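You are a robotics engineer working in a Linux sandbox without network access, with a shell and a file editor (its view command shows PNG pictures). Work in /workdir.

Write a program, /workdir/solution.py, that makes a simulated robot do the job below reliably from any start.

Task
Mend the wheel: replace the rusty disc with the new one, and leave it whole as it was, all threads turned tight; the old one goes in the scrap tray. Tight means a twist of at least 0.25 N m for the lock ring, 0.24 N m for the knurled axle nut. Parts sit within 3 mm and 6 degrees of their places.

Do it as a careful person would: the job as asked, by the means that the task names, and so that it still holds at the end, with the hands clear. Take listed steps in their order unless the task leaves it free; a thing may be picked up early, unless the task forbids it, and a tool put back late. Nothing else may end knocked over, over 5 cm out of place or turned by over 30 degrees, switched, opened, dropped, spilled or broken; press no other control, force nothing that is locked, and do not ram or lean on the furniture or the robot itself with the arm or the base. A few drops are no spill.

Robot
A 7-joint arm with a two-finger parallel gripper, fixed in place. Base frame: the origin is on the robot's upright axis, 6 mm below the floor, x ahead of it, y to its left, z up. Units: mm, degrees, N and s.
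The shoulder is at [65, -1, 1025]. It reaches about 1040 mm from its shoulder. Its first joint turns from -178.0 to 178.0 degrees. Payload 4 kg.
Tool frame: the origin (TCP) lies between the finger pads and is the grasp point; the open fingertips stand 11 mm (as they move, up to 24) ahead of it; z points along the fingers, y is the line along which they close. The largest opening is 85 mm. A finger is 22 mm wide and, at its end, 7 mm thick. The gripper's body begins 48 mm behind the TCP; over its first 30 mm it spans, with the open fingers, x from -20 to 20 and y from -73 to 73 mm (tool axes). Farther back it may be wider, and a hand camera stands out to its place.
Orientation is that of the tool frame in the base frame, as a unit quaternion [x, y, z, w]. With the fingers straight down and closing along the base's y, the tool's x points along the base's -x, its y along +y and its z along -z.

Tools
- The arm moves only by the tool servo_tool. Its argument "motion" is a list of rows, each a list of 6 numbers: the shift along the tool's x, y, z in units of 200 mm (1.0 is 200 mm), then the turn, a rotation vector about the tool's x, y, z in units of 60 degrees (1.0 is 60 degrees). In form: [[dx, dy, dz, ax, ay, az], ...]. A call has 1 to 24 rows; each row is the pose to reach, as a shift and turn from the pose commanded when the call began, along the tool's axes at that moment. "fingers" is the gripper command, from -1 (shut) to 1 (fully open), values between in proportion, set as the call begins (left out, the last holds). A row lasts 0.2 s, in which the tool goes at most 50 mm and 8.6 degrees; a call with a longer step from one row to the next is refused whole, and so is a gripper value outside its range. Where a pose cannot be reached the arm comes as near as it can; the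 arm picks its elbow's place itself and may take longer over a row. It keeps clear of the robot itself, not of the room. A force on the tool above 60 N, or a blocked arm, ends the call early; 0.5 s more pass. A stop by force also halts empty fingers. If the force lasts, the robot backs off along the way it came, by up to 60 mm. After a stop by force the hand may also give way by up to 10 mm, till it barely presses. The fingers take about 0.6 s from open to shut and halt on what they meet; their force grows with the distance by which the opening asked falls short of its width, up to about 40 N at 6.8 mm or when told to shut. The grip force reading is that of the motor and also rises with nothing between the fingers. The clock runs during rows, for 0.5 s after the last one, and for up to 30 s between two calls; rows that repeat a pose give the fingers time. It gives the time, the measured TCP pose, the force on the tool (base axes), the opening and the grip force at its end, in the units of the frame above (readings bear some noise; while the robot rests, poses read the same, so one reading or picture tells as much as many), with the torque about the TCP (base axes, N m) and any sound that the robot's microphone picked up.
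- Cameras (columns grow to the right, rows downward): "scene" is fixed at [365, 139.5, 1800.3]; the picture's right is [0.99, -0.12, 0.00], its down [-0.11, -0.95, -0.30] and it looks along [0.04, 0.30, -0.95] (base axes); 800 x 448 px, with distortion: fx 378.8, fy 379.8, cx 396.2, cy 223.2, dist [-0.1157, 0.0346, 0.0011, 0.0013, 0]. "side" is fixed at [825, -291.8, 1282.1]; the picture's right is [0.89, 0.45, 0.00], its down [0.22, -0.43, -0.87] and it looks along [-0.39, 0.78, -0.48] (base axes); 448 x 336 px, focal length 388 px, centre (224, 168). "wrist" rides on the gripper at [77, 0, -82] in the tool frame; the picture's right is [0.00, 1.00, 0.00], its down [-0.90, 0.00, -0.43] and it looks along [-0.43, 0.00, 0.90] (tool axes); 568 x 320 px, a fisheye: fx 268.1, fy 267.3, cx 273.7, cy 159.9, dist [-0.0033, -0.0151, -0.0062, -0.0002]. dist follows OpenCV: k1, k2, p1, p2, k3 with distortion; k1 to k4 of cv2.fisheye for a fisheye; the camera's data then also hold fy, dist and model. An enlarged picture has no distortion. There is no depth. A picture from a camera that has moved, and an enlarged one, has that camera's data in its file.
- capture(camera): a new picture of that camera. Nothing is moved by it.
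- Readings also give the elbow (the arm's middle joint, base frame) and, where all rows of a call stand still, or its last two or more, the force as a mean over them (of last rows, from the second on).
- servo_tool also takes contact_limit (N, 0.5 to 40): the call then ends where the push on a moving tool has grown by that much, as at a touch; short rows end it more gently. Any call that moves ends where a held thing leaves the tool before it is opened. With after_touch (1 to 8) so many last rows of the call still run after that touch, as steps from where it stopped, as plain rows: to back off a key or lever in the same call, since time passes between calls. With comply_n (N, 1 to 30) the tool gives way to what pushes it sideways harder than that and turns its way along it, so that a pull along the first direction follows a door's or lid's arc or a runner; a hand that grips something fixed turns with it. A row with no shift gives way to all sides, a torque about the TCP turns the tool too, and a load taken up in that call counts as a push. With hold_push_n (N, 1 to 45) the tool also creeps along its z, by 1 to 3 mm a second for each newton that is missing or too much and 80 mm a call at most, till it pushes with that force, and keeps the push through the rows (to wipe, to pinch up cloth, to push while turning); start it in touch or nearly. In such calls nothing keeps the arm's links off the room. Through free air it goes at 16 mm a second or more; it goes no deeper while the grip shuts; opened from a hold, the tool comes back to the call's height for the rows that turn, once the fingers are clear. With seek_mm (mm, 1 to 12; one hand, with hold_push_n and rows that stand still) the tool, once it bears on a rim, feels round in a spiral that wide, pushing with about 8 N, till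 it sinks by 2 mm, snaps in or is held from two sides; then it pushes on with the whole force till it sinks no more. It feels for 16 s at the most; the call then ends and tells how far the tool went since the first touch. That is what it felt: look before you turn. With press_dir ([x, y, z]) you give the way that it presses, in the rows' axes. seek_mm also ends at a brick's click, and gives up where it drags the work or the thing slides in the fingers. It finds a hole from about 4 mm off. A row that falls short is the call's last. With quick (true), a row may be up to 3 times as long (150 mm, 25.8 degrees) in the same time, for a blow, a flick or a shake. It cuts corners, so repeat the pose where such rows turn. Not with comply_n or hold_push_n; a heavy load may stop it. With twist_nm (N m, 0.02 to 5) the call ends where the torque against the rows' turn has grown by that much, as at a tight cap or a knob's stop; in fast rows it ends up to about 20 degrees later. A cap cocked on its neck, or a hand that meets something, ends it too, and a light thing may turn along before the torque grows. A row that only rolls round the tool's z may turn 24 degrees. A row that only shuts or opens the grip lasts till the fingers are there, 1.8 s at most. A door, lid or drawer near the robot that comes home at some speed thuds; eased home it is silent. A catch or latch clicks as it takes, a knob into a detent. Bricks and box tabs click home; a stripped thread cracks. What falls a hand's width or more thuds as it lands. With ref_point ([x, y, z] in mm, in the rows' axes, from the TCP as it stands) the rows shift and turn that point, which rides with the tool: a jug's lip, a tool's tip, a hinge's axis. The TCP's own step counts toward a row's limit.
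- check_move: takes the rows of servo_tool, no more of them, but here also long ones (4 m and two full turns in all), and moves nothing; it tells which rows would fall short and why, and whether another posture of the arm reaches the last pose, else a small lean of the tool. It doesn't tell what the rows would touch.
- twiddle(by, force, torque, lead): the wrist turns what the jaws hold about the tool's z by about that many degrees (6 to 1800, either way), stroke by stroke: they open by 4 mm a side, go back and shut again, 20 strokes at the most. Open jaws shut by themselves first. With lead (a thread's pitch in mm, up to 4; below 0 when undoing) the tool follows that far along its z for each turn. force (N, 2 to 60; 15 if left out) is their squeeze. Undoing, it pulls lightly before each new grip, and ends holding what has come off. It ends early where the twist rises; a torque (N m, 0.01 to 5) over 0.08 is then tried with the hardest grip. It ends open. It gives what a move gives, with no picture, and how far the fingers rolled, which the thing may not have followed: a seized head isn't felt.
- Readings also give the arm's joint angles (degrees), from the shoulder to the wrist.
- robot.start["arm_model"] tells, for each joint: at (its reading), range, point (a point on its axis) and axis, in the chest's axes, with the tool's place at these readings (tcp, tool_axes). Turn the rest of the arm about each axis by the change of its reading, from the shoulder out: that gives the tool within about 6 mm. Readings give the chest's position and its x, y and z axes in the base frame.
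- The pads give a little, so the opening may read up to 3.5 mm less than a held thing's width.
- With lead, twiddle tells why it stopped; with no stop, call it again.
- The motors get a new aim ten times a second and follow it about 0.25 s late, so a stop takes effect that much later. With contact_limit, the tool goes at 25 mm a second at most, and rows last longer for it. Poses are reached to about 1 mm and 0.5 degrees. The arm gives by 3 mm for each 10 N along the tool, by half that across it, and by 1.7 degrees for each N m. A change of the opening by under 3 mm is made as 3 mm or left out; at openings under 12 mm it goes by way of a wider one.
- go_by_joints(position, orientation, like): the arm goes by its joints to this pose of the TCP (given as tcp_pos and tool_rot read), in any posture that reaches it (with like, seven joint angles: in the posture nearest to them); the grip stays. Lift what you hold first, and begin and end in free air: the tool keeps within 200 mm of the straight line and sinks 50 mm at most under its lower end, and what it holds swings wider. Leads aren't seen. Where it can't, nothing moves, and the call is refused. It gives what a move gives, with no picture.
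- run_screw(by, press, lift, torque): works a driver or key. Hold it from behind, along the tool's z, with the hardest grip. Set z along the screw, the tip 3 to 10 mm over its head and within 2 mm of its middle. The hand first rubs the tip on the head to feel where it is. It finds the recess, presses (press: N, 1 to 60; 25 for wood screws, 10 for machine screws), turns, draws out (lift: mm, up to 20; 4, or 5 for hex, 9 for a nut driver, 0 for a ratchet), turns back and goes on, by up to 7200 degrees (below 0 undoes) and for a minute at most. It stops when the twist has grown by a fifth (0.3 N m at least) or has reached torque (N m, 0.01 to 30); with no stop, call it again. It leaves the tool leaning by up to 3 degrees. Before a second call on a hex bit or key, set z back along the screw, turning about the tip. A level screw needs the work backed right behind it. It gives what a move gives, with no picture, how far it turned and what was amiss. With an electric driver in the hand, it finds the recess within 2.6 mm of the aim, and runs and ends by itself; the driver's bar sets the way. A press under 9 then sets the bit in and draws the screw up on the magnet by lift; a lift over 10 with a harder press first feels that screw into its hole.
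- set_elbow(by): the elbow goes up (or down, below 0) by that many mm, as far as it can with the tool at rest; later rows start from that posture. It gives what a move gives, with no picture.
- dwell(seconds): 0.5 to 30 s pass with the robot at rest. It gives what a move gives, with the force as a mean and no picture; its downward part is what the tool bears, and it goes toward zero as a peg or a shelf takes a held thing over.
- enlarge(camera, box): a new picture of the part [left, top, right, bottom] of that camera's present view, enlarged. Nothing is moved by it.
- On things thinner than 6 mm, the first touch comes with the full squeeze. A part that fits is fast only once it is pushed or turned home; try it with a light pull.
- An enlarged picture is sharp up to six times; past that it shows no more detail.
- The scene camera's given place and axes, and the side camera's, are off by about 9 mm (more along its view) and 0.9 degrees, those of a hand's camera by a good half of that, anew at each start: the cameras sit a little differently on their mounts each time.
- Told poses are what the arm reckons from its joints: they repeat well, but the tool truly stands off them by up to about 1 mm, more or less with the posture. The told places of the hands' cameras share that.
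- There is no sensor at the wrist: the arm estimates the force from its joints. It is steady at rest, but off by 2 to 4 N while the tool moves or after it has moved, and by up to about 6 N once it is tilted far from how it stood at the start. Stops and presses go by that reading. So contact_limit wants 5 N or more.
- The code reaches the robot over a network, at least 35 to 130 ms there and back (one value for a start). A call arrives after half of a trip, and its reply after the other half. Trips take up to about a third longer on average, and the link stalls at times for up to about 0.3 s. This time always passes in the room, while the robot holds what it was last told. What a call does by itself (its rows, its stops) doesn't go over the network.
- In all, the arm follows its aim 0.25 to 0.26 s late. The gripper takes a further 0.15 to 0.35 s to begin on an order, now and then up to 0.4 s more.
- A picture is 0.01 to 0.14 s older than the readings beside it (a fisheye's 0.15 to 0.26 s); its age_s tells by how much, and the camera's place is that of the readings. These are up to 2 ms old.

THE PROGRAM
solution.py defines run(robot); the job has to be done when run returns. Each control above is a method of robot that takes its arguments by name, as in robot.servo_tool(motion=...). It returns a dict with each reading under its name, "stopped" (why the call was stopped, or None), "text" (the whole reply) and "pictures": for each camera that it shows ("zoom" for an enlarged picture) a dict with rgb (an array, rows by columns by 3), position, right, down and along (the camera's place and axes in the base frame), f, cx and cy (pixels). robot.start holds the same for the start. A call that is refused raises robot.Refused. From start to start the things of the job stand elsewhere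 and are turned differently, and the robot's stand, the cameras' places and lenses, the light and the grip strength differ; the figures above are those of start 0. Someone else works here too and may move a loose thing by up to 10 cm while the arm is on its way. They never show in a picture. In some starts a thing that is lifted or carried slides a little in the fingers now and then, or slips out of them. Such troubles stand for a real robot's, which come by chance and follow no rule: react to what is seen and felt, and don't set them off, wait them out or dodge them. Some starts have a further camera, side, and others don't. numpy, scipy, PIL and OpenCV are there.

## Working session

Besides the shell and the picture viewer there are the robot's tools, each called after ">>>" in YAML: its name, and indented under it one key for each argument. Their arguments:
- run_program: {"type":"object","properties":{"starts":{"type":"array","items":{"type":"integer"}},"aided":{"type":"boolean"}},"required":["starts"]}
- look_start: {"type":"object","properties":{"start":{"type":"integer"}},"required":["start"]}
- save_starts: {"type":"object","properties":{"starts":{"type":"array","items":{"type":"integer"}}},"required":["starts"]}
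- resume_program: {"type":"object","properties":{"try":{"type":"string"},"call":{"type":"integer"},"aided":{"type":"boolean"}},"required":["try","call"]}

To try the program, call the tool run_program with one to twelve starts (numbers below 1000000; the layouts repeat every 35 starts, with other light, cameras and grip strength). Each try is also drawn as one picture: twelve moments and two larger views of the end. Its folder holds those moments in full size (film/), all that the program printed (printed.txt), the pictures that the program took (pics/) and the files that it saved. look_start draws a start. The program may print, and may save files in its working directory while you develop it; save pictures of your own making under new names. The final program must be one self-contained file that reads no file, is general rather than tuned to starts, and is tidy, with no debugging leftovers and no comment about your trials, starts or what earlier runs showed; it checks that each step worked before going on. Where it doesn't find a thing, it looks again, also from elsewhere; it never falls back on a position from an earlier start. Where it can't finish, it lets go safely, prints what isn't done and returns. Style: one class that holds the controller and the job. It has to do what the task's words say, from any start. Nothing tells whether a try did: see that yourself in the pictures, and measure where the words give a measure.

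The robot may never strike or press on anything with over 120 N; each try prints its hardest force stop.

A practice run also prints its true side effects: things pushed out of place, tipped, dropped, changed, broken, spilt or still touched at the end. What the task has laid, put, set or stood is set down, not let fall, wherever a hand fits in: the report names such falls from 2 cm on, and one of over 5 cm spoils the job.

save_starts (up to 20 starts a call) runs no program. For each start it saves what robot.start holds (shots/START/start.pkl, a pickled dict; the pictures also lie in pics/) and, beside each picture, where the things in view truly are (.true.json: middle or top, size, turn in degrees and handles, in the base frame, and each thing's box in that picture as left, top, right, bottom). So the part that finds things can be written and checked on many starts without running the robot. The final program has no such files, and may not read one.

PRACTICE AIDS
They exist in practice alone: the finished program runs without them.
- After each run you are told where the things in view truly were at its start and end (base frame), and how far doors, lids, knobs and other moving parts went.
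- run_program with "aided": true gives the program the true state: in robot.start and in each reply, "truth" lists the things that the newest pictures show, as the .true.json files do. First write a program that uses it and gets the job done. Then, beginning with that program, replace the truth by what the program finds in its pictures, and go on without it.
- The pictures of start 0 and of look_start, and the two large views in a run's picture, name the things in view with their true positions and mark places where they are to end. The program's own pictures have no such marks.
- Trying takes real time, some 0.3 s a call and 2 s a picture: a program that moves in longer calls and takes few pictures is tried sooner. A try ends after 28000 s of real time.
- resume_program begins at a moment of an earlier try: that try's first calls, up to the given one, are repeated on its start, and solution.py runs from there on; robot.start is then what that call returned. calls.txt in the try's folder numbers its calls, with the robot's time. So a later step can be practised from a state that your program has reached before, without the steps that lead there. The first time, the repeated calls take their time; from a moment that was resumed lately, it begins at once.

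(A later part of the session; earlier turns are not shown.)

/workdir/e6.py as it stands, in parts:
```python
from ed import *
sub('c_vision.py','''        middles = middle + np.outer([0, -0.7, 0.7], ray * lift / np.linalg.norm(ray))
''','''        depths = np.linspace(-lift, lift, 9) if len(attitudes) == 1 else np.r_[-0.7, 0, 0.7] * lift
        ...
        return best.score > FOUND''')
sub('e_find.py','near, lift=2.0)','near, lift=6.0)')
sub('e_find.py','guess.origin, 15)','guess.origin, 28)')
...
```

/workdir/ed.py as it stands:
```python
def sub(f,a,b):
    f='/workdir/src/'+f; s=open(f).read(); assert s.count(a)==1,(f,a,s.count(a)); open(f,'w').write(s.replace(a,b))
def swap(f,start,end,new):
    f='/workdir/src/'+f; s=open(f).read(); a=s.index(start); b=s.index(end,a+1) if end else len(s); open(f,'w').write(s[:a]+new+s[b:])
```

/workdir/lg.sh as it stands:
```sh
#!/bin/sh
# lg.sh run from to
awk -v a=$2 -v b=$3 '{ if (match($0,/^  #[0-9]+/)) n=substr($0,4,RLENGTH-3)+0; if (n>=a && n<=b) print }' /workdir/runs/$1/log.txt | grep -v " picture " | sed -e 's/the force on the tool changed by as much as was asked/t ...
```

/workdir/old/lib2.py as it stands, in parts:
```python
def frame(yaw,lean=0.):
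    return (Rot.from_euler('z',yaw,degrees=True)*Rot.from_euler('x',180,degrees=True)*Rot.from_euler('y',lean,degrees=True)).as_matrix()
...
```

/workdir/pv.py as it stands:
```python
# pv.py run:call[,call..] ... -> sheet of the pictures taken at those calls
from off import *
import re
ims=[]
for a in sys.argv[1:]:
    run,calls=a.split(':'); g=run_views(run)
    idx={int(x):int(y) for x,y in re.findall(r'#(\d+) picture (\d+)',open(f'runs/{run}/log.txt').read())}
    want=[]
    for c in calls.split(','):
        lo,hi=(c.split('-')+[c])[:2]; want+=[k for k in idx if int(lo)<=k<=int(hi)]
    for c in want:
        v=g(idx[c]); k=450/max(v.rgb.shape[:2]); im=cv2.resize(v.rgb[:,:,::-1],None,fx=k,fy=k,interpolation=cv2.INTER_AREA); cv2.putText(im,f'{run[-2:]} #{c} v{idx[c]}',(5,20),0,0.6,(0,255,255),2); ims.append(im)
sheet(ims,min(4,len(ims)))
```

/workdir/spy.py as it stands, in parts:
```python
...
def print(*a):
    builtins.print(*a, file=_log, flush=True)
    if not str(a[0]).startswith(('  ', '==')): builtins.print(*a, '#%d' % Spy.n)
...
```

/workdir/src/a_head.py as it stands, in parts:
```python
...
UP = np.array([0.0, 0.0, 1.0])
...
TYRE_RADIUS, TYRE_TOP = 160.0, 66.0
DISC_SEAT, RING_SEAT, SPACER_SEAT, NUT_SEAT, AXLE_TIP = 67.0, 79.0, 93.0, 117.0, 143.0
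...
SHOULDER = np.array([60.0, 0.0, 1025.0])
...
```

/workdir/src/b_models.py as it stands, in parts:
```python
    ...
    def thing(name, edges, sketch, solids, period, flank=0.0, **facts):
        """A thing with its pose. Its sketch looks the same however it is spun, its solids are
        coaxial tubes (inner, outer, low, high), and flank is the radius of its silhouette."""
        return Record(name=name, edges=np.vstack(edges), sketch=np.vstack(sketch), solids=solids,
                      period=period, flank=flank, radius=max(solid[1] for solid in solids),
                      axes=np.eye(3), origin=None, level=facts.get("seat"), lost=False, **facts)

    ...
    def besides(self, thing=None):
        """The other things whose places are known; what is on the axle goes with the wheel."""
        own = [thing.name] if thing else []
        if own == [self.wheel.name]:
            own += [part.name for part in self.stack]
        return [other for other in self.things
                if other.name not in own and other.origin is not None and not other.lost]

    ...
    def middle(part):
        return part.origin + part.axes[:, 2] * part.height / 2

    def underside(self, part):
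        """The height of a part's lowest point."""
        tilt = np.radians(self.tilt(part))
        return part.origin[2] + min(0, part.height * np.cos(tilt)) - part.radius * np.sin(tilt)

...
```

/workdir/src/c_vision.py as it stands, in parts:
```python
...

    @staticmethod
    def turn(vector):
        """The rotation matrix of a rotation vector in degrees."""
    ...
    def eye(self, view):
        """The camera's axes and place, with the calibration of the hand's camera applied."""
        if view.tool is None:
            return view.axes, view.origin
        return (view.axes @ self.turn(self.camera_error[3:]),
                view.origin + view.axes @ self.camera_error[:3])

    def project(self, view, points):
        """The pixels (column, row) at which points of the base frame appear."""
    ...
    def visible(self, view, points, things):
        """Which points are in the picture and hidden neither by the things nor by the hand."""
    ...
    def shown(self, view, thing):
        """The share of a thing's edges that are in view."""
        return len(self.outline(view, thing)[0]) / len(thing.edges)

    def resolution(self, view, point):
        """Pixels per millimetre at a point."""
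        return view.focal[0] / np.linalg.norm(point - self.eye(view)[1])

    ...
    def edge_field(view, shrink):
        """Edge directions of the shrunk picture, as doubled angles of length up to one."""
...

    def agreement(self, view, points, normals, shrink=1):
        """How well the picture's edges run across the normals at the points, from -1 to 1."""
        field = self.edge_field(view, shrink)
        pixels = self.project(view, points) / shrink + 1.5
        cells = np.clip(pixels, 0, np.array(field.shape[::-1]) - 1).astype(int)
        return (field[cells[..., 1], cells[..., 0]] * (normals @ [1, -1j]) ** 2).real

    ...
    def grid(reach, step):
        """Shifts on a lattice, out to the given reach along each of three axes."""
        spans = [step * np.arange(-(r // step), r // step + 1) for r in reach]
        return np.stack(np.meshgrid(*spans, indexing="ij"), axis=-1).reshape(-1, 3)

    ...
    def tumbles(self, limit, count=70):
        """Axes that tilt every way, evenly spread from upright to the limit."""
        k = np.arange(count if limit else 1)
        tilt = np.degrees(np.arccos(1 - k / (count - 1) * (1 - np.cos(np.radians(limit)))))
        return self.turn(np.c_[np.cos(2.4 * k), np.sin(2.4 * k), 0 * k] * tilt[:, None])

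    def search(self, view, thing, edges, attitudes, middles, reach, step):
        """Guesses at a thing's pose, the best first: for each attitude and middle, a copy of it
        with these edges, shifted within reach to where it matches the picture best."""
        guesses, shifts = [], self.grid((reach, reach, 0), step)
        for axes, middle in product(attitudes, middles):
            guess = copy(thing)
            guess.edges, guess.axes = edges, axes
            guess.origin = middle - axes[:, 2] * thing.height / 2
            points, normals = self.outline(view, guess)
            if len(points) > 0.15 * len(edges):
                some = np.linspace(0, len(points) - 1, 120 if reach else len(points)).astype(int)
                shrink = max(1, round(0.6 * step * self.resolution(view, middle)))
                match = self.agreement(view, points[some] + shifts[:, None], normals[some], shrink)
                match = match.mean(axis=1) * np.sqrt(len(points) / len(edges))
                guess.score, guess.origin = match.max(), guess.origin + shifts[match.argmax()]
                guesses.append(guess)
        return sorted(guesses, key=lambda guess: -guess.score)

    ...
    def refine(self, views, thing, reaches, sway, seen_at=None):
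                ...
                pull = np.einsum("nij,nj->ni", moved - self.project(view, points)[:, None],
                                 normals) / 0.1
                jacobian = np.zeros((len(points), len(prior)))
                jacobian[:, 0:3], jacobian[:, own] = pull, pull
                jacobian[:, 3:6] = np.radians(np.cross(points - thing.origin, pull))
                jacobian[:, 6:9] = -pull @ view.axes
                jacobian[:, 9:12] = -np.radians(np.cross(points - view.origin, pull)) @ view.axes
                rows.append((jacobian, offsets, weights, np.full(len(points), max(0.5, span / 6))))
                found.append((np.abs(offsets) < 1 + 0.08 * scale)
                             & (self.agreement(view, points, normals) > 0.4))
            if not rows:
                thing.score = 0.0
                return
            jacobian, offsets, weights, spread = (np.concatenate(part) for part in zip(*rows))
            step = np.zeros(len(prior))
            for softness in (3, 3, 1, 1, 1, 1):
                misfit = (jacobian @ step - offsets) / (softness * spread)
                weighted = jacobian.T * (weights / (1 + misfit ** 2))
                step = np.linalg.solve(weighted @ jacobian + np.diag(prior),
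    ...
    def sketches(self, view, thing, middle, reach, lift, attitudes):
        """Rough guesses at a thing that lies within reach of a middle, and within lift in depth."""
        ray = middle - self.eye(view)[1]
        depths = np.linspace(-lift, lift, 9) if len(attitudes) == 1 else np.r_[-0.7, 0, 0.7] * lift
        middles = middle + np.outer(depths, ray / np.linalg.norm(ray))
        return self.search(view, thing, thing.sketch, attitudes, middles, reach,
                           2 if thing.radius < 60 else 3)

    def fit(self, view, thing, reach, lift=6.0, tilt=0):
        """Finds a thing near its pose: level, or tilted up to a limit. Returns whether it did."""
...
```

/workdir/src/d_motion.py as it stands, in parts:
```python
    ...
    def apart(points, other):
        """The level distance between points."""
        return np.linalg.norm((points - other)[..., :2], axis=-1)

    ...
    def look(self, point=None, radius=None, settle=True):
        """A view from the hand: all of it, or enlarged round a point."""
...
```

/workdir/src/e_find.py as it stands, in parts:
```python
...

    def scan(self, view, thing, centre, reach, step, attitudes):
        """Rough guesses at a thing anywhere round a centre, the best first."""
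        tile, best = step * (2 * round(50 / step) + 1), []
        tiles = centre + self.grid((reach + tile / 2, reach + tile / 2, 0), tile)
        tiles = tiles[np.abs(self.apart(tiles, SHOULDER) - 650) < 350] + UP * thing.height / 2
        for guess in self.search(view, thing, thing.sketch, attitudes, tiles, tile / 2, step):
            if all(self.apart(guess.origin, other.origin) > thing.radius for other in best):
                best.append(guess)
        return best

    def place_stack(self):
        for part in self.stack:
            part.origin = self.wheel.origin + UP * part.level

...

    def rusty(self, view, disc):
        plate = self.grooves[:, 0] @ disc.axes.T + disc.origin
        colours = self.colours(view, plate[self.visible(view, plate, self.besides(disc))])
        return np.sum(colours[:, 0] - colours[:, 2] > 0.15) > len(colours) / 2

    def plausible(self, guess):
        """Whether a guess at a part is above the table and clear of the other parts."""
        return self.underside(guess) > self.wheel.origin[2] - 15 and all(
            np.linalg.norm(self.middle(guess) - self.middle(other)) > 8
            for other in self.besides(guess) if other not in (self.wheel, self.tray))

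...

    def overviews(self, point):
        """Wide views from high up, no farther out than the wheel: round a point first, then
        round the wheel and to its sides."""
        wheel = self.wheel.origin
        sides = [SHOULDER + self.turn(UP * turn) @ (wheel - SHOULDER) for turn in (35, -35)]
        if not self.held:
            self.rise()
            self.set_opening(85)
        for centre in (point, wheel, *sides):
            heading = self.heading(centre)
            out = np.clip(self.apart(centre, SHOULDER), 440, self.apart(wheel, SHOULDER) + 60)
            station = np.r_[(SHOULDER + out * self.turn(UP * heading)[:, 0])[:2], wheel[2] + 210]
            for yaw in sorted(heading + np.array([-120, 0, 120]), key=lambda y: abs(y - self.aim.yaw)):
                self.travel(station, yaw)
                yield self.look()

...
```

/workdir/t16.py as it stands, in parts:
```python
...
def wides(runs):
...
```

```bash
cd /workdir; ./lg.sh 019_start0 215 244; echo; ./lg.sh 019_start12 318 334; echo; ./lg.sh 019_start10 333 346
```

```text
== fit wheel 0.88 [437.28 534.74 817.8 ] 0.0 0
== fit rusty disc 0.89 [437.28 534.74 819.27] 0.0 0
== level rusty disc 66.89 [0. 0.] 2.0 2.0
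 #216 364s [436.9, 534.7, 842.3] y54.6 [-0. -0.2] F [0.8, -0.2, -0.2] Tz -0.07 g 64.5 0.2 
 #217 366s [437.1, 534.5, 842.5] y54.6 [-0. -0.2] F [0.1, 1.1, 0.1] Tz -0.08 g 49.7 39.9 {'fingers': -1.0}
 truth rusty disc [436.0, 535.0, 826.0] -58.0 0
 #218 368s [437.0, 534.4, 849.8] y54.6 [0. 0.] F [0.6, -0.3, -3.2] Tz -0.2 g 49.7 40.3 {'contact': 14}
 truth rusty disc [438.0, 535.0, 826.0] -55.0 14
 #219 370s [436.8, 534.8, 930.5] y54.6 [-0.1 0.1] F [0.6, 0.0, -1.9] Tz -0.17 g 39.2 0.1 
 | stopped in row 6: the held thing left the tool
Trying again: the rusty disc slipped out of the fingers.
 #220 371s [437.1, 535.1, 930.2] y54.6 [-0.1 0.1] F [1.9, -0.4, -1.5] Tz -0.14 g 53.7 0.0 {'fingers': 0.25}
 #221 372s [437.1, 535.0, 930.2] y54.6 [-0.1 0.1] F [1.8, -0.3, -1.6] Tz -0.14 g 85.3 0.1 {'fingers': 1.0}
 #222 373s [437.2, 534.7, 956.5] y54.6 [-0.1 0.1] F [0.1, 0.8, -1.7] Tz -0.18 g 85.3 0.1 
== likely [(0.73, array([579., 387., 829.])), (0.57, array([266., 801., 758.])), (0.56, array([475., 571., 891.])), (0.55, array([362., 389., 829.])), (0.43, array([389.,
== fit rusty disc 0.44 [571.66 387.91 832.32] 40.8 210
== fit rusty disc 0.96 [261.55 804.63 750.87] 0.1 0
== fit rusty disc 0.24 [478.53 574.23 875.07] 47.0 210
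== fit rusty disc 0.94 [375.98 401.21 846.24] 42.8 0
== pose 40.2 [366.75 392.29 864.3 ] 44 15
 #229 387s [366.7, 392.2, 870.7] y44.3 [10.7 10.5] F [-1.1, -0.1, -2.9] Tz -0.06 g 85.3 0.1 
== fit rusty disc 0.09 [388.39 414.02 847.03] 52.9 210
Trying again: the rusty disc is not where it was.
 #232 390s [379.4, 403.8, 956.8] y51.6 [0. 0.] F [0.1, 2.4, -1.5] Tz -0.04 g 85.3 0.1 
== likely [(0.66, array([731., -48., 765.])), (0.45, array([426., 509., 890.])), (0.37, array([421., 504., 833.])), (0.36, array([318., 477., 818.])), (0.36, array([317.,
== fit rusty disc 0.38 [702.98 -2.32 790.2 ] 24.5 195
== fit rusty disc 0.27 [428.75 509.73 891.58] 13.7 210
== fit rusty disc 0.22 [426.12 502.39 846.42] 0.9 210
== fit rusty disc 0.15 [327.44 478.35 828.09] 49.5 210
 #239 406s [379.0, 403.3, 957.0] y-68.7 [-0.1 0.1] F [0.6, -0.8, -1.4] Tz -0.08 g 85.3 0.1 
== likely [(0.52, array([434., 468., 887.])), (0.51, array([600., 601., 809.])), (0.46, array([429., 566., 884.])), (0.44, array([374., 576., 828.])), (0.37, array([699.,
== fit rusty disc 0.28 [429.59 461.88 886.98] 2.2 210
== fit rusty disc 0.99 [607.51 624.18 793.89] 35.5 201
Trying again: the place of the rusty disc is out of reach.
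Trying again: the place of the rusty disc is out of reach.
Trying again: the place of the rusty disc is out of reach.
Trying again: the place of the rusty disc is out of reach.
Trying again: the place of the rusty disc is out of reach.
Stopped: the place of the rusty disc is out of reach. Not done: lay the rusty disc in the scrap tray; fit the new disc; screw the lock ring tight; put the spacer back; sc
 #244 416s [378.8, 404.0, 1007.0] y-68.4 [-0.1 0.1] F [0.4, 0.7, -1.1] Tz -0.07 g 85.3 0.1 
 cpu 47.77954545 cal [ 1.67 -2.4 -6.54 -0.19 0.45 0.24]
 {'name': 'rear scooter wheel', 'centre': [436.0, 534.0, 818.0], 'size': [312.0, 312.0, 143.0], 'yaw': -58.0, 'tilt': 0, 'foot_top_z': [746.0, 889.0]}
 {'name': 'new disc', 'centre': [261.0, 804.0, 752.0], 'size': [135.0, 135.0, 12.0], 'yaw': 123.0, 'tilt': 0, 'foot_top_z': [746.0, 758.0]}
 {'name': 'axle spacer', 'centre': [472.0, 319.0, 758.0], 'size': [29.0, 29.0, 24.0], 'yaw': 11.0, 'tilt': 0, 'foot_top_z': [746.0, 770.0]}
 {'name': 'lock ring', 'centre': [177.0, 669.0, 752.0], 'size': [41.0, 41.0, 12.0], 'yaw': -60.0, 'tilt': 0, 'foot_top_z': [746.0, 758.0]}
 {'name': 'knurled axle nut', 'centre': [237.0, 613.0, 753.0], 'size': [31.0, 31.0, 13.0], 'yaw': 104.0, 'tilt': 0, 'foot_top_z': [746.0, 759.0]}
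 {'name': 'rusty disc', 'centre': [438.0, 535.0, 826.0], 'size': [135.0, 135.0, 12.0], 'yaw': -55.0, 'tilt': 14, 'foot_top_z': [804.0, 848.0]}
 {'name': 'scrap tray', 'centre': [640.0, 230.0, 760.0], 'size': [190.0, 190.0, 28.0], 'yaw': -67.0, 'tilt': 0, 'foot_top_z': [746.0, 774.0]}
 {'name': 'leaflet', 'centre': [734.0, 718.0, 879.0], 'size': [420.0, 193.0, 265.0], 'yaw': -41.0, 'tilt': 0, 'foot_top_z': [746.0, 1012.0]}

== fit spacer 0.78 [475.95 317.18 754.98] 0.1 210
== fit spacer 0.77 [475.95 317.2 754.99] 0.0 9
 #320 516s [476.8, 318.1, 847.2] y-37.5 [ 3.8 -3.1] F [-1.4, -1.1, 0.1] Tz 0.06 g 44.6 0.1 {'fingers': 0.04}
 #321 516s [475.6, 317.5, 846.9] y-37.4 [ 3.8 -3.1] F [-1.4, -0.5, 0.0] Tz 0.01 g 44.6 0.1 
 truth axle spacer [416.0, 308.0, 755.0] -19.0 0
 #322 519s [476.0, 317.5, 793.9] y-37.4 [ 3.8 -3.1] F [-0.9, -2.3, -0.3] Tz 0.14 g 44.6 0.0 {'contact': 8.0}
== fit spacer 0.05 [477.58 308.01 776.4 ] 12.0 210
Trying again: the spacer is not where it was.
 #325 522s [476.0, 317.5, 794.0] y-37.5 [ 3.8 -3.1] F [-0.9, -2.3, -0.3] Tz 0.14 g 58.7 0.1 {'fingers': 0.38}
 #326 523s [475.6, 318.0, 846.9] y-37.4 [ 4.1 -3. ] F [-0.3, -1.7, -0.4] Tz 0.0 g 58.7 0.0 
 #327 524s [475.5, 317.8, 847.2] y-37.5 [ 4. -3.1] F [-0.7, -1.7, -0.1] Tz 0.03 g 85.0 0.0 {'fingers': 1.0}
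 #328 526s [474.6, 318.0, 952.8] y-82.8 [ 0.3 -0.1] F [-1.2, -0.6, 0.6] Tz -0.04 g 85.0 0.0 
== likely [(0.85, array([412., 313., 746.])), (0.84, array([412., 315., 746.])), (0.83, array([411., 313., 746.])), (0.7, array([659., 342., 773.])), (0.69, array([654., 
== fit spacer 0.76 [415.02 308.33 755.65] 0.1 210
== pose 0.7 [415.03 308.32 769.61] 71 0
 #332 544s [414.8, 308.6, 847.1] y71.0 [0.1 0.1] F [-1.3, -0.8, 1.5] Tz 0.1 g 85.0 0.1 
== fit spacer 0.73 [415.48 307.87 755.03] 0.2 210
== fit spacer 0.72 [415.52 307.86 755.05] 0.0 9

== fit lock ring 0.84 [728.2 145.63 745.2 ] 0.2 0
== fit lock ring 0.81 [728.16 145.7 745.03] 0.0 0
 #335 562s [728.0, 145.4, 842.6] y-62.5 [ 0.1 -0.1] F [0.4, 0.8, -1.7] Tz 0.12 g 56.4 0.1 {'fingers': 0.32}
 #336 563s [728.0, 145.4, 842.6] y-62.5 [ 0.1 -0.1] F [0.4, 0.8, -1.6] Tz 0.13 g 56.4 0.2 
 truth lock ring [780.0, 176.0, 744.0] -93.0 0
 #337 566s [727.7, 145.9, 787.4] y-62.5 [ 0.1 -0.1] F [0.2, 1.0, -0.5] Tz 0.12 g 56.4 0.0 {'contact': 8.0}
== fit lock ring 0.04 [715.98 161.76 748.75] 55.2 210
Trying again: the lock ring is not where it was.
 #340 569s [727.8, 146.1, 787.9] y-62.9 [ 0.1 -0.1] F [0.2, 1.7, -0.5] Tz 0.04 g 70.4 0.1 {'fingers': 0.66}
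 #341 570s [728.2, 145.6, 842.2] y-62.9 [ 0.1 -0.1] F [0.2, 0.5, -0.1] Tz -0.04 g 70.4 0.1 
 #342 572s [728.3, 145.8, 841.9] y-62.9 [ 0.1 -0.1] F [0.8, 0.4, -0.1] Tz 0.0 g 85.2 0.1 {'fingers': 1.0}
 #343 573s [689.2, 136.0, 948.6] y251.9 [-0.1 0.3] F [-0.4, 0.4, -1.5] Tz -0.04 g 85.2 0.0 
== likely [(0.85, array([785., 179., 737.])), (0.63, array([620., 212., 797.])), (0.57, array([222., 436., 743.])), (0.55, array([441., 225., 800.])), (0.47, array([652.,
== fit lock ring 0.9 [779.9 174.97 744.73] 0.1 210
== pose 7.7 [779.6 174.81 764.19] 29 5
```

```bash
cd /workdir && ./lg.sh 019_start4 210 335 | cut -c1-140
```

```text
 #210 343s [496.1, 352.9, 838.6] y38.9 [-0.2 -0.1] F [1.8, 0.0, 0.3] Tz 0.01 g 64.1 0.0 
 #211 345s [495.9, 352.4, 839.0] y39.0 [-0.1 0.1] F [2.0, -1.0, 0.4] Tz -0.06 g 49.6 46.1 {'fingers': -1.0}
 truth rusty disc [496.0, 352.0, 822.0] -35.0 0
 #212 347s [496.3, 352.5, 845.3] y38.9 [-0.1 0.1] F [1.2, -1.4, -1.7] Tz -0.03 g 49.6 46.3 {'contact': 14}
 truth rusty disc [495.0, 352.0, 904.0] -35.0 0
 #213 349s [495.7, 352.5, 927.4] y39.0 [-0.1 0.1] F [1.4, -0.5, -2.9] Tz -0.05 g 49.6 46.5 
== pose 0.0 [704.95 72.16 775.98] 6 0
 truth rusty disc [657.0, 134.0, 773.0] -58.0 17
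 #214 354s [656.8, 136.1, 850.2] y13.6 [-0.2 0.1] F [1.2, 0.7, -0.6] Tz -0.02 g 33.9 2.8 
 | stopped in row 20: the held thing left the tool
Trying again: the rusty disc slipped out of the fingers.
 #215 355s [656.6, 136.2, 850.1] y13.6 [-0.2 -0. ] F [1.1, 0.9, -0.6] Tz -0.02 g 48.4 0.1 {'fingers': 0.13}
 #216 357s [656.6, 136.2, 850.0] y13.6 [-0.2 -0. ] F [1.1, 0.8, -0.6] Tz -0.03 g 85.1 0.0 {'fingers': 1.0}
 #217 358s [656.8, 136.4, 952.6] y13.1 [0.1 0. ] F [1.7, -0.2, -0.5] Tz 0.11 g 85.1 0.0 
== likely [(0.61, array([579., 306., 803.])), (0.53, array([458., 441., 807.])), (0.53, array([645., 457., 805.])), (0.43, array([523., 325.
== fit rusty disc 0.29 [589.53 286.86 823.11] 45.4 210
== fit rusty disc 0.21 [466.67 423.45 814.54] 32.1 195
== fit rusty disc 0.18 [643.43 459.71 804.5 ] 47.4 207
== fit rusty disc 0.55 [525.09 322.81 879.88] 35.5 183
 #224 373s [656.7, 136.1, 952.3] y132.8 [-0.2 0.1] F [0.9, 0.7, -2.0] Tz -0.06 g 85.1 0.1 
== likely [(0.49, array([ 896., -113., 763.])), (0.42, array([966., -45., 762.])), (0.23, array([654., 286., 800.])), (0.18, array([567., 25
== fit rusty disc 0.16 [ 892.28 -100.61 769.49] 32.9 201
== fit rusty disc 0.15 [961.7 -47.39 764.77] 24.4 204
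== fit rusty disc 0.08 [653.69 288.2 800.2 ] 49.8 210
== fit rusty disc 0.29 [572.44 242.11 832.29] 65.1 202
 #231 388s [656.7, 136.5, 952.8] y-22.0 [ 0. -0.] F [2.1, 0.1, 0.8] Tz -0.06 g 85.1 0.0 
 #232 391s [656.9, 136.2, 951.8] y252.8 [-0.1 -0.1] F [1.7, -0.2, 0.2] Tz -0.04 g 85.1 0.2 
== likely [(0.57, array([246., 494., 761.])), (0.5, array([529., 262., 803.])), (0.4, array([635., 423., 822.])), (0.29, array([445., 372., 
== fit rusty disc 0.88 [228.21 512.65 748.36] 0.1 0
== fit rusty disc 0.27 [536.59 253.2 815.04] 44.9 210
== fit rusty disc 0.33 [627.78 418.73 825.66] 36.5 181
== fit rusty disc 0.38 [440.69 377.2 826.24] 33.9 144
 #239 405s [495.0, 352.6, 951.4] y-81.1 [ 0.4 -0. ] F [0.1, -0.9, -1.5] Tz 0.01 g 85.1 0.1 
== likely [(0.79, array([496., 327., 871.])), (0.62, array([497., 343., 829.])), (0.39, array([760., 623., 746.])), (0.38, array([506., 428.
== fit rusty disc 0.25 [496.96 327.15 868.22] 16.1 210
== fit rusty disc 0.19 [495.65 345.13 829.11] 4.7 210
== fit rusty disc 0.36 [753.22 615.47 750.54] 1.5 185
== fit rusty disc 0.19 [515.55 436.83 803.01] 47.0 210
 #246 421s [495.8, 352.3, 951.4] y39.3 [0.1 0. ] F [2.1, 0.2, -1.0] Tz 0.07 g 85.1 0.1 
== likely [(0.78, array([516., 372., 871.])), (0.67, array([233., 512., 754.])), (0.61, array([502., 357., 829.])), (0.47, array([350., 280.
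== fit rusty disc 0.23 [518.35 369.53 872.1 ] 6.9 210
== fit rusty disc 0.97 [225.2 513.24 746.14] 0.2 210
== fit rusty disc 0.2 [503.77 356.99 831.47] 12.1 210
== fit rusty disc 0.87 [347.93 280.61 823.16] 42.3 0
== pose 42.7 [340.91 273.91 843.54] 44 5
 #253 433s [340.4, 274.0, 846.1] y43.7 [3.8 3.5] F [0.2, 1.2, 0.2] Tz 0.1 g 85.1 0.2 
== fit rusty disc 0.07 [343.17 264.44 818.04] 42.4 210
Trying again: the rusty disc is not where it was.
 #256 437s [374.3, 306.8, 953.4] y44.0 [0.1 0.1] F [1.3, -0.3, -1.2] Tz -0.03 g 85.1 0.1 
== likely [(0.65, array([231., 510., 754.])), (0.59, array([471., 355., 871.])), (0.51, array([606., 192., 804.])), (0.49, array([663., 128.
== fit rusty disc 0.96 [226.7 513.41 745.96] 0.2 0
== fit rusty disc 0.24 [473.42 354.91 862.51] 21.2 210
== fit rusty disc 0.64 [616.15 186.59 796.59] 43.8 210
== pose 17.4 [624.16 175.46 811.12] 126 40
 #262 449s [624.1, 174.7, 867.4] y126.0 [-21.5 30. ] F [0.7, -1.5, 0.5] Tz -0.03 g 85.1 0.1 
== fit rusty disc 0.12 [625.78 174.87 801.75] 17.3 210
Trying again: the rusty disc is not where it was.
 #265 453s [614.5, 189.5, 952.3] y138.8 [-0. -0.1] F [1.0, 0.4, -1.3] Tz 0.01 g 85.1 0.2 
== likely [(0.31, array([539., 277., 799.])), (0.22, array([657., 259., 814.])), (0.21, array([628., 200., 829.]))]
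== fit rusty disc 0.16 [540.83 279.17 803.05] 23.9 195
== fit rusty disc 0.1 [645.61 262.69 825.3 ] 38.0 210
== fit rusty disc 0.15 [631.51 192.79 828.26] 20.6 210
 #271 467s [614.2, 190.8, 952.4] y19.1 [ 0. -0.1] F [0.0, 0.1, -0.4] Tz -0.05 g 85.1 0.1 
== likely [(0.63, array([512., 341., 825.])), (0.59, array([473., 414., 814.])), (0.58, array([561., 308., 882.])), (0.46, array([517., 381.
== fit rusty disc 0.25 [513.18 340.08 819.76] 0.6 210
== fit rusty disc 0.38 [464.71 417.51 800.24] 41.4 207
== fit rusty disc 0.27 [555.06 314.4 867.64] 2.9 210
== fit rusty disc 0.19 [528.11 382.03 874.47] 29.4 201
 #278 482s [613.7, 190.0, 953.3] y258.8 [ 0.2 -0. ] F [1.6, -1.0, -1.4] Tz 0.02 g 85.1 0.0 
== likely [(0.51, array([571., 450., 823.])), (0.5, array([424., 358., 814.])), (0.42, array([648., 399., 814.])), (0.38, array([246., 498.,
== fit rusty disc 0.41 [573.46 431.45 832.86] 33.8 196
== fit rusty disc 0.48 [426.98 373.72 806.88] 44.0 200
== fit rusty disc 0.31 [644.57 401.73 818.2 ] 40.5 210
== fit rusty disc 0.81 [233.56 507.88 752.63] 0.7 0
 #285 495s [496.1, 351.9, 952.4] y-81.2 [-0.1 -0.2] F [1.7, 0.8, -0.2] Tz 0.0 g 85.1 0.0 
== likely [(0.77, array([499., 327., 871.])), (0.61, array([497., 343., 829.])), (0.4, array([427., 397., 827.])), (0.39, array([471., 403.,
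== fit rusty disc 0.26 [499.73 327.71 873.81] 0.6 210
== fit rusty disc 0.23 [495.5 344.99 828.98] 4.3 210
== fit rusty disc 0.21 [429.02 408.78 810.44] 52.0 210
== fit rusty disc 0.2 [476.67 399.77 852.04] 49.1 210
 #292 510s [496.3, 352.1, 952.3] y39.3 [ 0.2 -0.2] F [1.9, -0.4, -1.1] Tz -0.06 g 85.1 0.0 
== likely [(0.78, array([516., 369., 871.])), (0.68, array([233., 512., 754.])), (0.57, array([502., 357., 829.])), (0.5, array([353., 280.,
== fit rusty disc 0.24 [511.97 370.89 879.29] 7.0 210
== fit rusty disc 0.96 [225.17 513.22 746.01] 0.1 210
== fit rusty disc 0.2 [503.79 356.8 831.5 ] 12.0 210
== fit rusty disc 0.88 [356.39 281.19 829.12] 42.4 0
== pose 42.6 [349.36 274.49 849.51] 44 5
 #299 523s [348.5, 274.7, 850.3] y43.6 [3.7 3.2] F [2.8, 0.3, -0.3] Tz -0.07 g 85.1 0.0 
== fit rusty disc 0.08 [359.72 279.5 838.63] 48.2 210
Trying again: the rusty disc is not where it was.
 #302 526s [378.6, 302.3, 952.0] y43.7 [-0. 0.4] F [1.6, 0.5, -0.4] Tz -0.03 g 85.1 0.1 
== likely [(0.65, array([234., 510., 754.])), (0.59, array([474., 355., 871.])), (0.44, array([481., 346., 829.])), (0.44, array([672., 117.
== fit rusty disc 0.97 [226.44 513.51 745.66] 0.6 0
== fit rusty disc 0.3 [478.16 354.05 858.43] 4.2 210
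== fit rusty disc 0.23 [484.43 351. 840.58] 11.2 210
== fit rusty disc 0.72 [657.69 133.28 772.4 ] 17.3 210
== pose 47.8 [661.23 128.46 791.27] -54 -20
 #309 540s [662.0, 128.8, 846.0] y-53.8 [-11.8 16.2] F [0.2, -0.4, 0.4] Tz -0.02 g 85.1 0.0 
== fit rusty disc 0.87 [656.67 134.4 771.97] 17.5 0
 #312 542s [662.1, 128.3, 846.4] y-53.8 [-11.6 16.1] F [1.2, 0.1, -0.4] Tz 0.01 g 64.4 0.1 {'fingers': 0.51}
 #313 543s [661.0, 129.4, 846.7] y-53.8 [-11.6 16.1] F [1.4, -0.7, -0.5] Tz -0.13 g 64.4 0.1 
 #314 545s [660.8, 129.7, 814.5] y-53.8 [-11.7 16.1] F [0.9, -1.2, -0.3] Tz -0.06 g 64.4 0.0 {'contact': 8.0}
== fit rusty disc 0.89 [656.62 134.21 772. ] 17.5 0
 #317 547s [660.8, 129.8, 814.7] y-53.7 [-11.6 15.6] F [2.0, -0.2, 0.3] Tz -0.01 g 64.4 0.0 
 #318 549s [660.3, 129.4, 790.5] y-53.7 [-11.6 15.6] F [0.1, 0.0, 0.6] Tz -0.01 g 64.4 0.0 {'contact': 8.0}
 #319 551s [660.4, 129.2, 790.6] y-53.7 [-11.6 15.6] F [1.2, -0.9, 0.8] Tz 0.12 g 50.1 46.5 {'fingers': -1.0}
 truth rusty disc [657.0, 135.0, 787.0] -58.0 17
 #320 553s [660.2, 129.7, 805.4] y-53.8 [-11.4 15.7] F [1.2, -0.3, -2.4] Tz 0.0 g 50.1 47.2 {'contact': 14}
 truth rusty disc [656.0, 134.0, 848.0] -58.0 17
 #321 555s [659.8, 129.5, 865.9] y-53.8 [-11.4 15.7] F [1.4, -0.4, -1.5] Tz 0.01 g 50.1 46.4 
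== pose 2.4 [705.3 72.04 772. ] 6 -2
 truth rusty disc [706.0, 71.0, 753.0] 1.0 0
 #322 557s [706.3, 71.6, 866.5] y6.7 [-2. -0.3] F [2.0, 0.4, -0.1] Tz -0.09 g 29.7 2.5 
 | heard: thud
 | stopped in row 8: the held thing left the tool
Trying again: the rusty disc slipped out of the fingers.
 #323 558s [706.2, 71.7, 866.4] y6.5 [-2.2 -0.4] F [2.0, 0.7, -1.8] Tz -0.08 g 44.5 0.1 {'fingers': 0.03}
 #324 560s [706.2, 71.7, 866.3] y6.5 [-2.2 -0.4] F [2.2, 0.4, -1.9] Tz -0.07 g 85.1 0.1 {'fingers': 1.0}
 #325 561s [677.2, 67.9, 952.6] y6.1 [0. 0.] F [0.1, 0.3, -1.1] Tz 0.02 g 85.1 0.0 
== likely [(0.55, array([575., 253., 824.])), (0.53, array([707., 73., 754.])), (0.53, array([536., 423., 807.])), (0.41, array([451., 440.,
== fit rusty disc 0.33 [580.72 249.59 829.7 ] 40.6 207
== fit rusty disc 0.81 [705.75 70.95 751.99] 0.6 210
== pose 2.5 [705.57 70.94 771.41] 6 0
 #330 572s [705.4, 71.0, 846.8] y6.1 [-0.1 -0. ] F [1.1, -1.5, 0.6] Tz -0.05 g 85.1 0.0 
== fit rusty disc 0.77 [705.66 71.12 751.86] 1.4 210
== fit rusty disc 0.85 [706. 71.08 752.65] 0.0 0
 #333 575s [705.1, 71.2, 846.1] y6.7 [-0.1 0.1] F [1.1, -0.6, -0.3] Tz -0.01 g 64.4 0.1 {'fingers': 0.51}
 #334 576s [706.3, 71.3, 846.0] y6.7 [-0.1 0.1] F [1.7, 0.4, -0.5] Tz 0.03 g 64.4 0.0 
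 #335 579s [706.1, 70.6, 795.7] y6.7 [-0.2 0.1] F [2.4, 0.1, -2.1] Tz -0.07 g 64.4 0.1 {'contact': 8.0}
```

```bash
cd /workdir && python3 pv.py 019_start0:224,228,243,242 019_start4:219,226,234,252
```

```text
(no output)
```

View /workdir/pics/a.png

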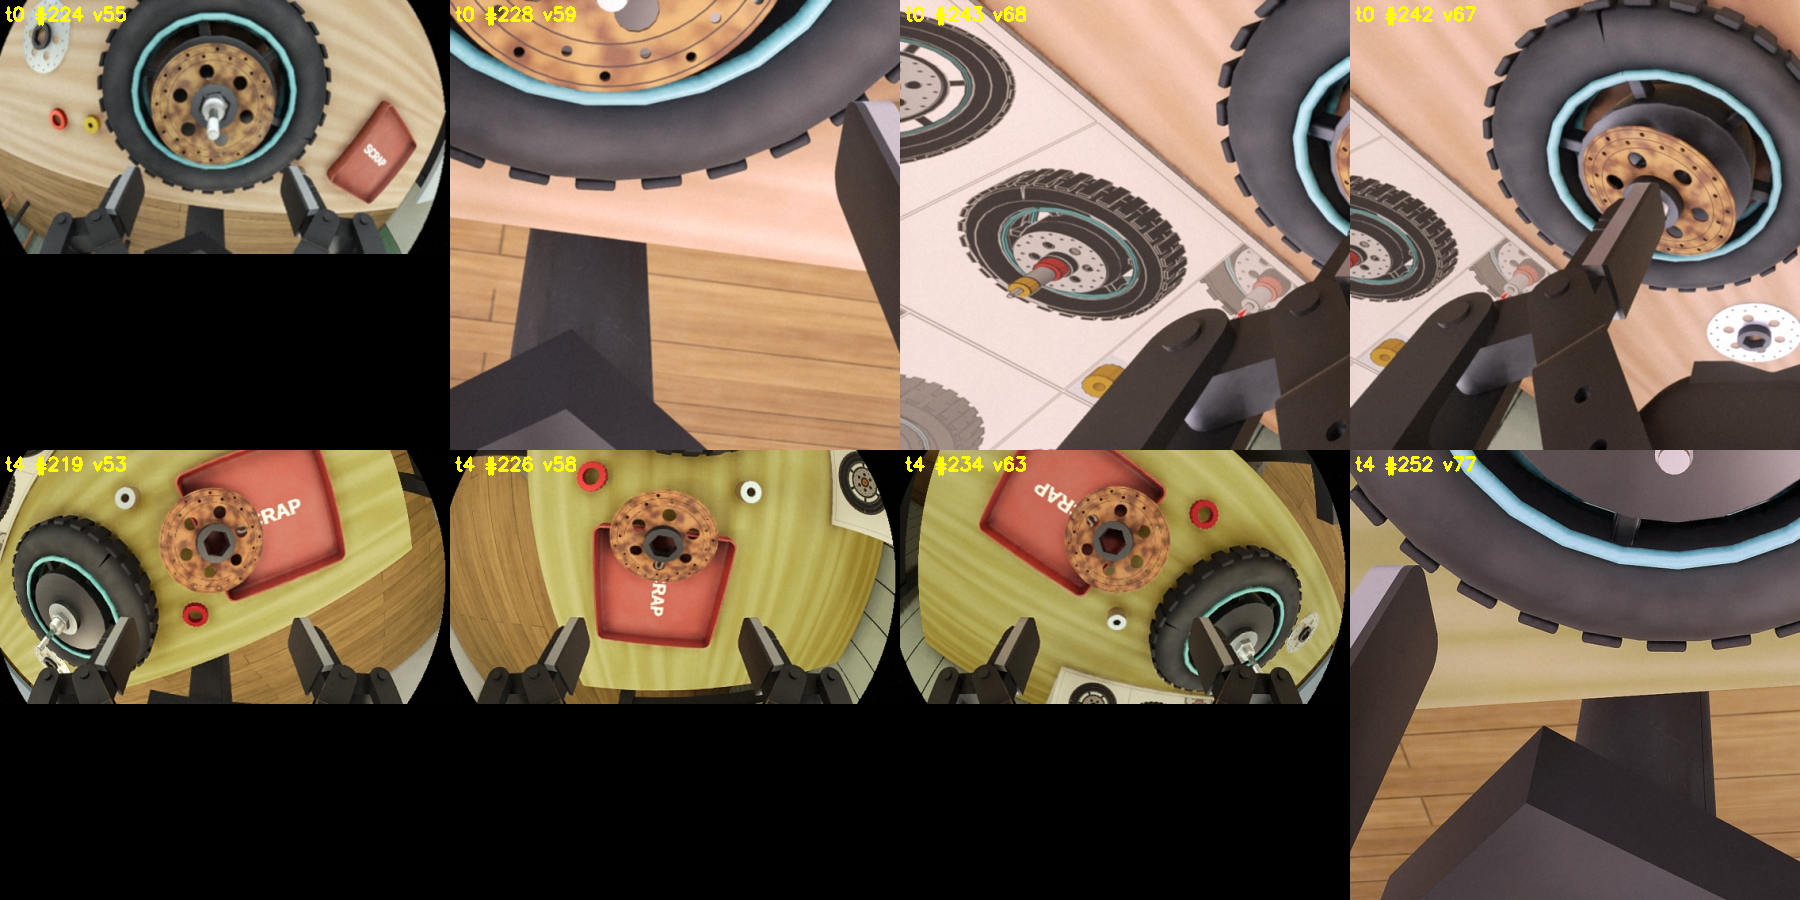

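```bash
cd /workdir && cat > e7.py <<'E'
from ed import *
swap('c_vision.py','    def agreement(','    @staticmethod\n    def grid(','''    def edges_at(self, view, points, shrink=1):
        """The picture's edge directions at points of the base frame."""
        field = self.edge_field(view, shrink)
        pixels = self.project(view, points) / shrink + 1.5
        cells = np.clip(pixels, 0, np.array(field.shape[::-1]) - 1).astype(int)
        return field[cells[..., 1], cells[..., 0]]

''')
sub('c_vision.py','''                match = self.agreement(view, points[some] + shifts[:, None], normals[some], shrink)
                match = match.mean(axis=1) * np.sqrt(len(points) / len(edges))
''','''                seen = self.edges_at(view, points[some] + shifts[:, None], shrink)
                wanted = (normals[some] @ [1, -1j]) ** 2
                match = (seen @ (wanted - wanted.mean())).real / len(some)
                match *= np.sqrt(len(points) / len(edges))
''')
sub('c_vision.py','''                found.append((np.abs(offsets) < 1 + 0.08 * scale)
                             & (self.agreement(view, points, normals) > 0.4))
''','''                aligned = (self.edges_at(view, points) * (normals @ [1, -1j]) ** 2).real > 0.4
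                found.append(aligned & (np.abs(offsets) < 1 + 0.08 * scale))
''')
swap('e_find.py','    def rusty(','    def overviews(','''    def plausible(self, view, guess):
        """Whether a guess at a part is above the table and clear of the other parts; a disc also
        has to show its face, with or without rust."""
        if guess.radius > 60:
            plate = self.grooves[:, 0] @ guess.axes.T + guess.origin
            colours = self.colours(view, plate[self.visible(view, plate, self.besides(guess))])
            rusty = np.sum(colours[:, 0] - colours[:, 2] > 0.15) > len(colours) / 2
            ray = self.eye(view)[1] - guess.origin
            if (ray @ guess.axes[:, 2] < 0.4 * np.linalg.norm(ray)
                    or rusty != (guess.name == self.old_disc.name)):
                return False
        return self.underside(guess) > self.wheel.origin[2] - 20 and all(
            np.linalg.norm(self.middle(guess) - self.middle(other)) > 8
            for other in self.besides(guess) if other not in (self.wheel, self.tray))

    def likely_places(self, view, part):
        """Guesses at a part on the table, the wheel or the axle, the best first."""
        wheel, likely = self.wheel.origin, []
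        for centre, reach in ((np.r_[view.tool.origin[:2], wheel[2] + part.radius / 5], 380),
                              (wheel + UP * TYRE_TOP, 100), (wheel + UP * (AXLE_TIP - 20), 0)):
            rough = self.scan(view, part, centre, reach, 2.5 if part.radius < 60 else 5,
                              self.tumbles(part.steepest, 24))
            for guess in [guess for guess in rough if self.plausible(view, guess)][:2 + reach // 70]:
                closer = self.sketches(view, part, self.middle(guess), 4 + part.radius / 6, 24,
                                       self.tumbles(part.steepest))
                likely += [guess for guess in closer[:10] if self.plausible(view, guess)][:1]
        return self.distinct(likely)

    def spot_part(self, view, part):
        """Looks for a part all over a view, and closely wherever it seems to be."""
        likely = self.likely_places(view, part)
        print("== likely", [(round(float(g.score), 2), self.middle(g).round()) for g in likely[:5]])
        for guess in likely[:4]:
            close = self.look(self.middle(guess), part.radius + 20, settle=False)
            guess.edges = part.edges
            if (self.fit(close, guess, 8, 16, part.steepest) and self.plausible(close, guess)
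                    and self.shown(close, guess) > 0.3):
                part.axes, part.origin = guess.axes, guess.origin
                return True
        return False

''')
swap('e_find.py','    def scan(','    def place_stack(','''    def distinct(self, guesses):
        """The best guess at each place, the best first."""
        kept = []
        for guess in sorted(guesses, key=lambda guess: -guess.score):
            if all(self.apart(guess.origin, other.origin) > guess.radius for other in kept):
                kept.append(guess)
        return kept

    def scan(self, view, thing, centre, reach, step, attitudes):
        """Rough guesses at a thing anywhere round a centre, the best first."""
        tile = step * (2 * round(50 / step) + 1)
        tiles = centre + self.grid((reach + tile / 2, reach + tile / 2, 0), tile)
        tiles = tiles[np.abs(self.apart(tiles, SHOULDER) - 650) < 350] + UP * thing.height / 2
        guesses = self.search(view, thing, thing.sketch, attitudes, tiles, tile / 2, step)
        return self.distinct(guesses[:300])

''')
E
python3 e7.py; cat > t20.py <<'E'
from t16 import *
which=sys.argv[1].split(',')
for run,k,m,v in wides(sys.argv[2:]):
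    for th in [getattr(m,n) for n in which]:
        if th.origin is None or th in m.stack: continue
        sh=m.shown(v,th); mid=m.middle(th)
        if sh<(0.5 if th.radius>60 else 0.3): continue
        th.lost=True
        t=time.time(); gs=m.likely_places(v,th)
        d=[np.linalg.norm(m.project(v,m.middle(q))-m.project(v,mid))/m.resolution(v,mid) for q in gs]
        near=[i for i in range(len(gs)) if d[i]<10][:1]
        th.lost=False
        print(run,k,th.name,th.true_tilt,'h %.0f'%(mid[2]-m.wheel.origin[2]),'shown %.2f'%sh,'dist %.0f'%m.apart(mid,v.tool.origin),'rank',near,[(round(float(gs[i].score),2),round(float(np.linalg.norm(m.middle(gs[i])-mid)))) for i in near],[round(float(q.score),2) for q in gs[:4]],round(time.time()-t,1))
E
export OMP_NUM_THREADS=1 OPENBLAS_NUM_THREADS=1; (python3 t20.py old_disc 019_start0 019_start4 > o1.txt &  python3 t20.py old_disc 018_start0 019_start10 018_start12 018_start8 > o2.txt; wait; cat o1.txt o2.txt)
```

```text
019_start0 55 rusty disc 14 h 80 shown 0.97 dist 1 rank [0] [(0.62, 9)] [0.62, 0.2, 0.19, 0.15] 6.0
019_start0 66 rusty disc 14 h 80 shown 0.67 dist 144 rank [0] [(0.46, 5)] [0.46, 0.21, 0.14, 0.1] 5.5
019_start4 53 rusty disc 17 h 30 shown 1.00 dist 2 rank [] [] [0.33, 0.32, 0.23, 0.19] 7.1
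019_start4 58 rusty disc 17 h 30 shown 1.00 dist 2 rank [0] [(0.47, 11)] [0.47, 0.39, 0.32, 0.16] 5.4
019_start4 63 rusty disc 17 h 30 shown 1.00 dist 2 rank [0] [(0.54, 6)] [0.54, 0.4, 0.28, 0.21] 6.9
019_start4 73 rusty disc 17 h 30 shown 0.98 dist 271 rank [] [] [0.36, 0.24, 0.14, 0.14] 7.0
019_start4 79 rusty disc 17 h 30 shown 0.88 dist 331 rank [] [] [0.35, 0.21, 0.18, 0.13] 6.4
019_start4 84 rusty disc 17 h 30 shown 1.00 dist 70 rank [0] [(0.46, 8)] [0.46, 0.35, 0.23, 0.14] 7.0
019_start4 88 rusty disc 17 h 30 shown 1.00 dist 71 rank [0] [(0.51, 7)] [0.51, 0.34, 0.25, 0.2] 7.4
019_start4 93 rusty disc 17 h 30 shown 0.98 dist 71 rank [0] [(0.48, 6)] [0.48, 0.25, 0.24, 0.23] 7.6
019_start4 109 rusty disc 17 h 30 shown 0.88 dist 325 rank [] [] [0.34, 0.18, 0.17, 0.16] 6.4
019_start4 116 rusty disc 0 h 10 shown 1.00 dist 29 rank [0] [(0.51, 10)] [0.51, 0.29, 0.26, 0.17] 7.3
019_start4 122 rusty disc 0 h 10 shown 1.00 dist 27 rank [0] [(0.53, 11)] [0.53, 0.29, 0.16, 0.14] 7.4
018_start0 55 rusty disc 33 h 42 shown 0.71 dist 19 rank [0] [(0.5, 7)] [0.5, 0.22, 0.21, 0.21] 6.6
018_start0 59 rusty disc 33 h 42 shown 0.70 dist 19 rank [0] [(0.49, 6)] [0.49, 0.21, 0.15, 0.1] 5.4
018_start0 64 rusty disc 33 h 42 shown 0.71 dist 2 rank [0] [(0.48, 7)] [0.48, 0.23, 0.22, 0.22] 6.8
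018_start0 68 rusty disc 33 h 42 shown 0.70 dist 2 rank [0] [(0.47, 7)] [0.47, 0.26, 0.2, 0.2] 6.1
018_start0 72 rusty disc 33 h 42 shown 0.71 dist 2 rank [0] [(0.54, 7)] [0.54, 0.16, 0.14] 5.4
018_start0 76 rusty disc 33 h 42 shown 0.58 dist 168 rank [] [] [0.21, 0.18, 0.16, 0.15] 6.9
018_start0 128 rusty disc 33 h 42 shown 0.71 dist 2 rank [0] [(0.49, 7)] [0.49, 0.24, 0.23, 0.21] 7.4
019_start10 55 rusty disc 30 h 38 shown 0.81 dist 3 rank [0] [(0.44, 19)] [0.44, 0.23, 0.23, 0.2] 5.7
019_start10 60 rusty disc 30 h 38 shown 0.79 dist 3 rank [0] [(0.5, 2)] [0.5, 0.25, 0.18, 0.13] 5.9
019_start10 64 rusty disc 28 h 36 shown 0.86 dist 9 rank [0] [(0.56, 0)] [0.56, 0.27, 0.21, 0.18] 7.0
019_start10 69 rusty disc 0 h 10 shown 0.92 dist 55 rank [0] [(0.54, 10)] [0.54, 0.15, 0.13, 0.13] 5.4
019_start10 72 rusty disc 0 h 10 shown 0.73 dist 556 rank [0] [(0.4, 31)] [0.4, 0.19, 0.17, 0.16] 6.8
018_start12 65 rusty disc 0 h 10 shown 1.00 dist 11 rank [0] [(0.52, 10)] [0.52, 0.23, 0.21, 0.19] 7.0
018_start12 68 rusty disc 0 h 10 shown 0.94 dist 430 rank [0] [(0.42, 9)] [0.42, 0.22, 0.2, 0.14] 6.3
018_start12 85 rusty disc 0 h 10 shown 0.98 dist 319 rank [0] [(0.45, 3)] [0.45] 4.0
018_start12 89 rusty disc 0 h 10 shown 0.98 dist 319 rank [0] [(0.45, 4)] [0.45, 0.17] 4.1
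018_start12 101 rusty disc 0 h 10 shown 0.98 dist 319 rank [0] [(0.43, 14)] [0.43] 3.9
018_start8 62 rusty disc 0 h 10 shown 1.00 dist 17 rank [0] [(0.56, 10)] [0.56] 4.2
```

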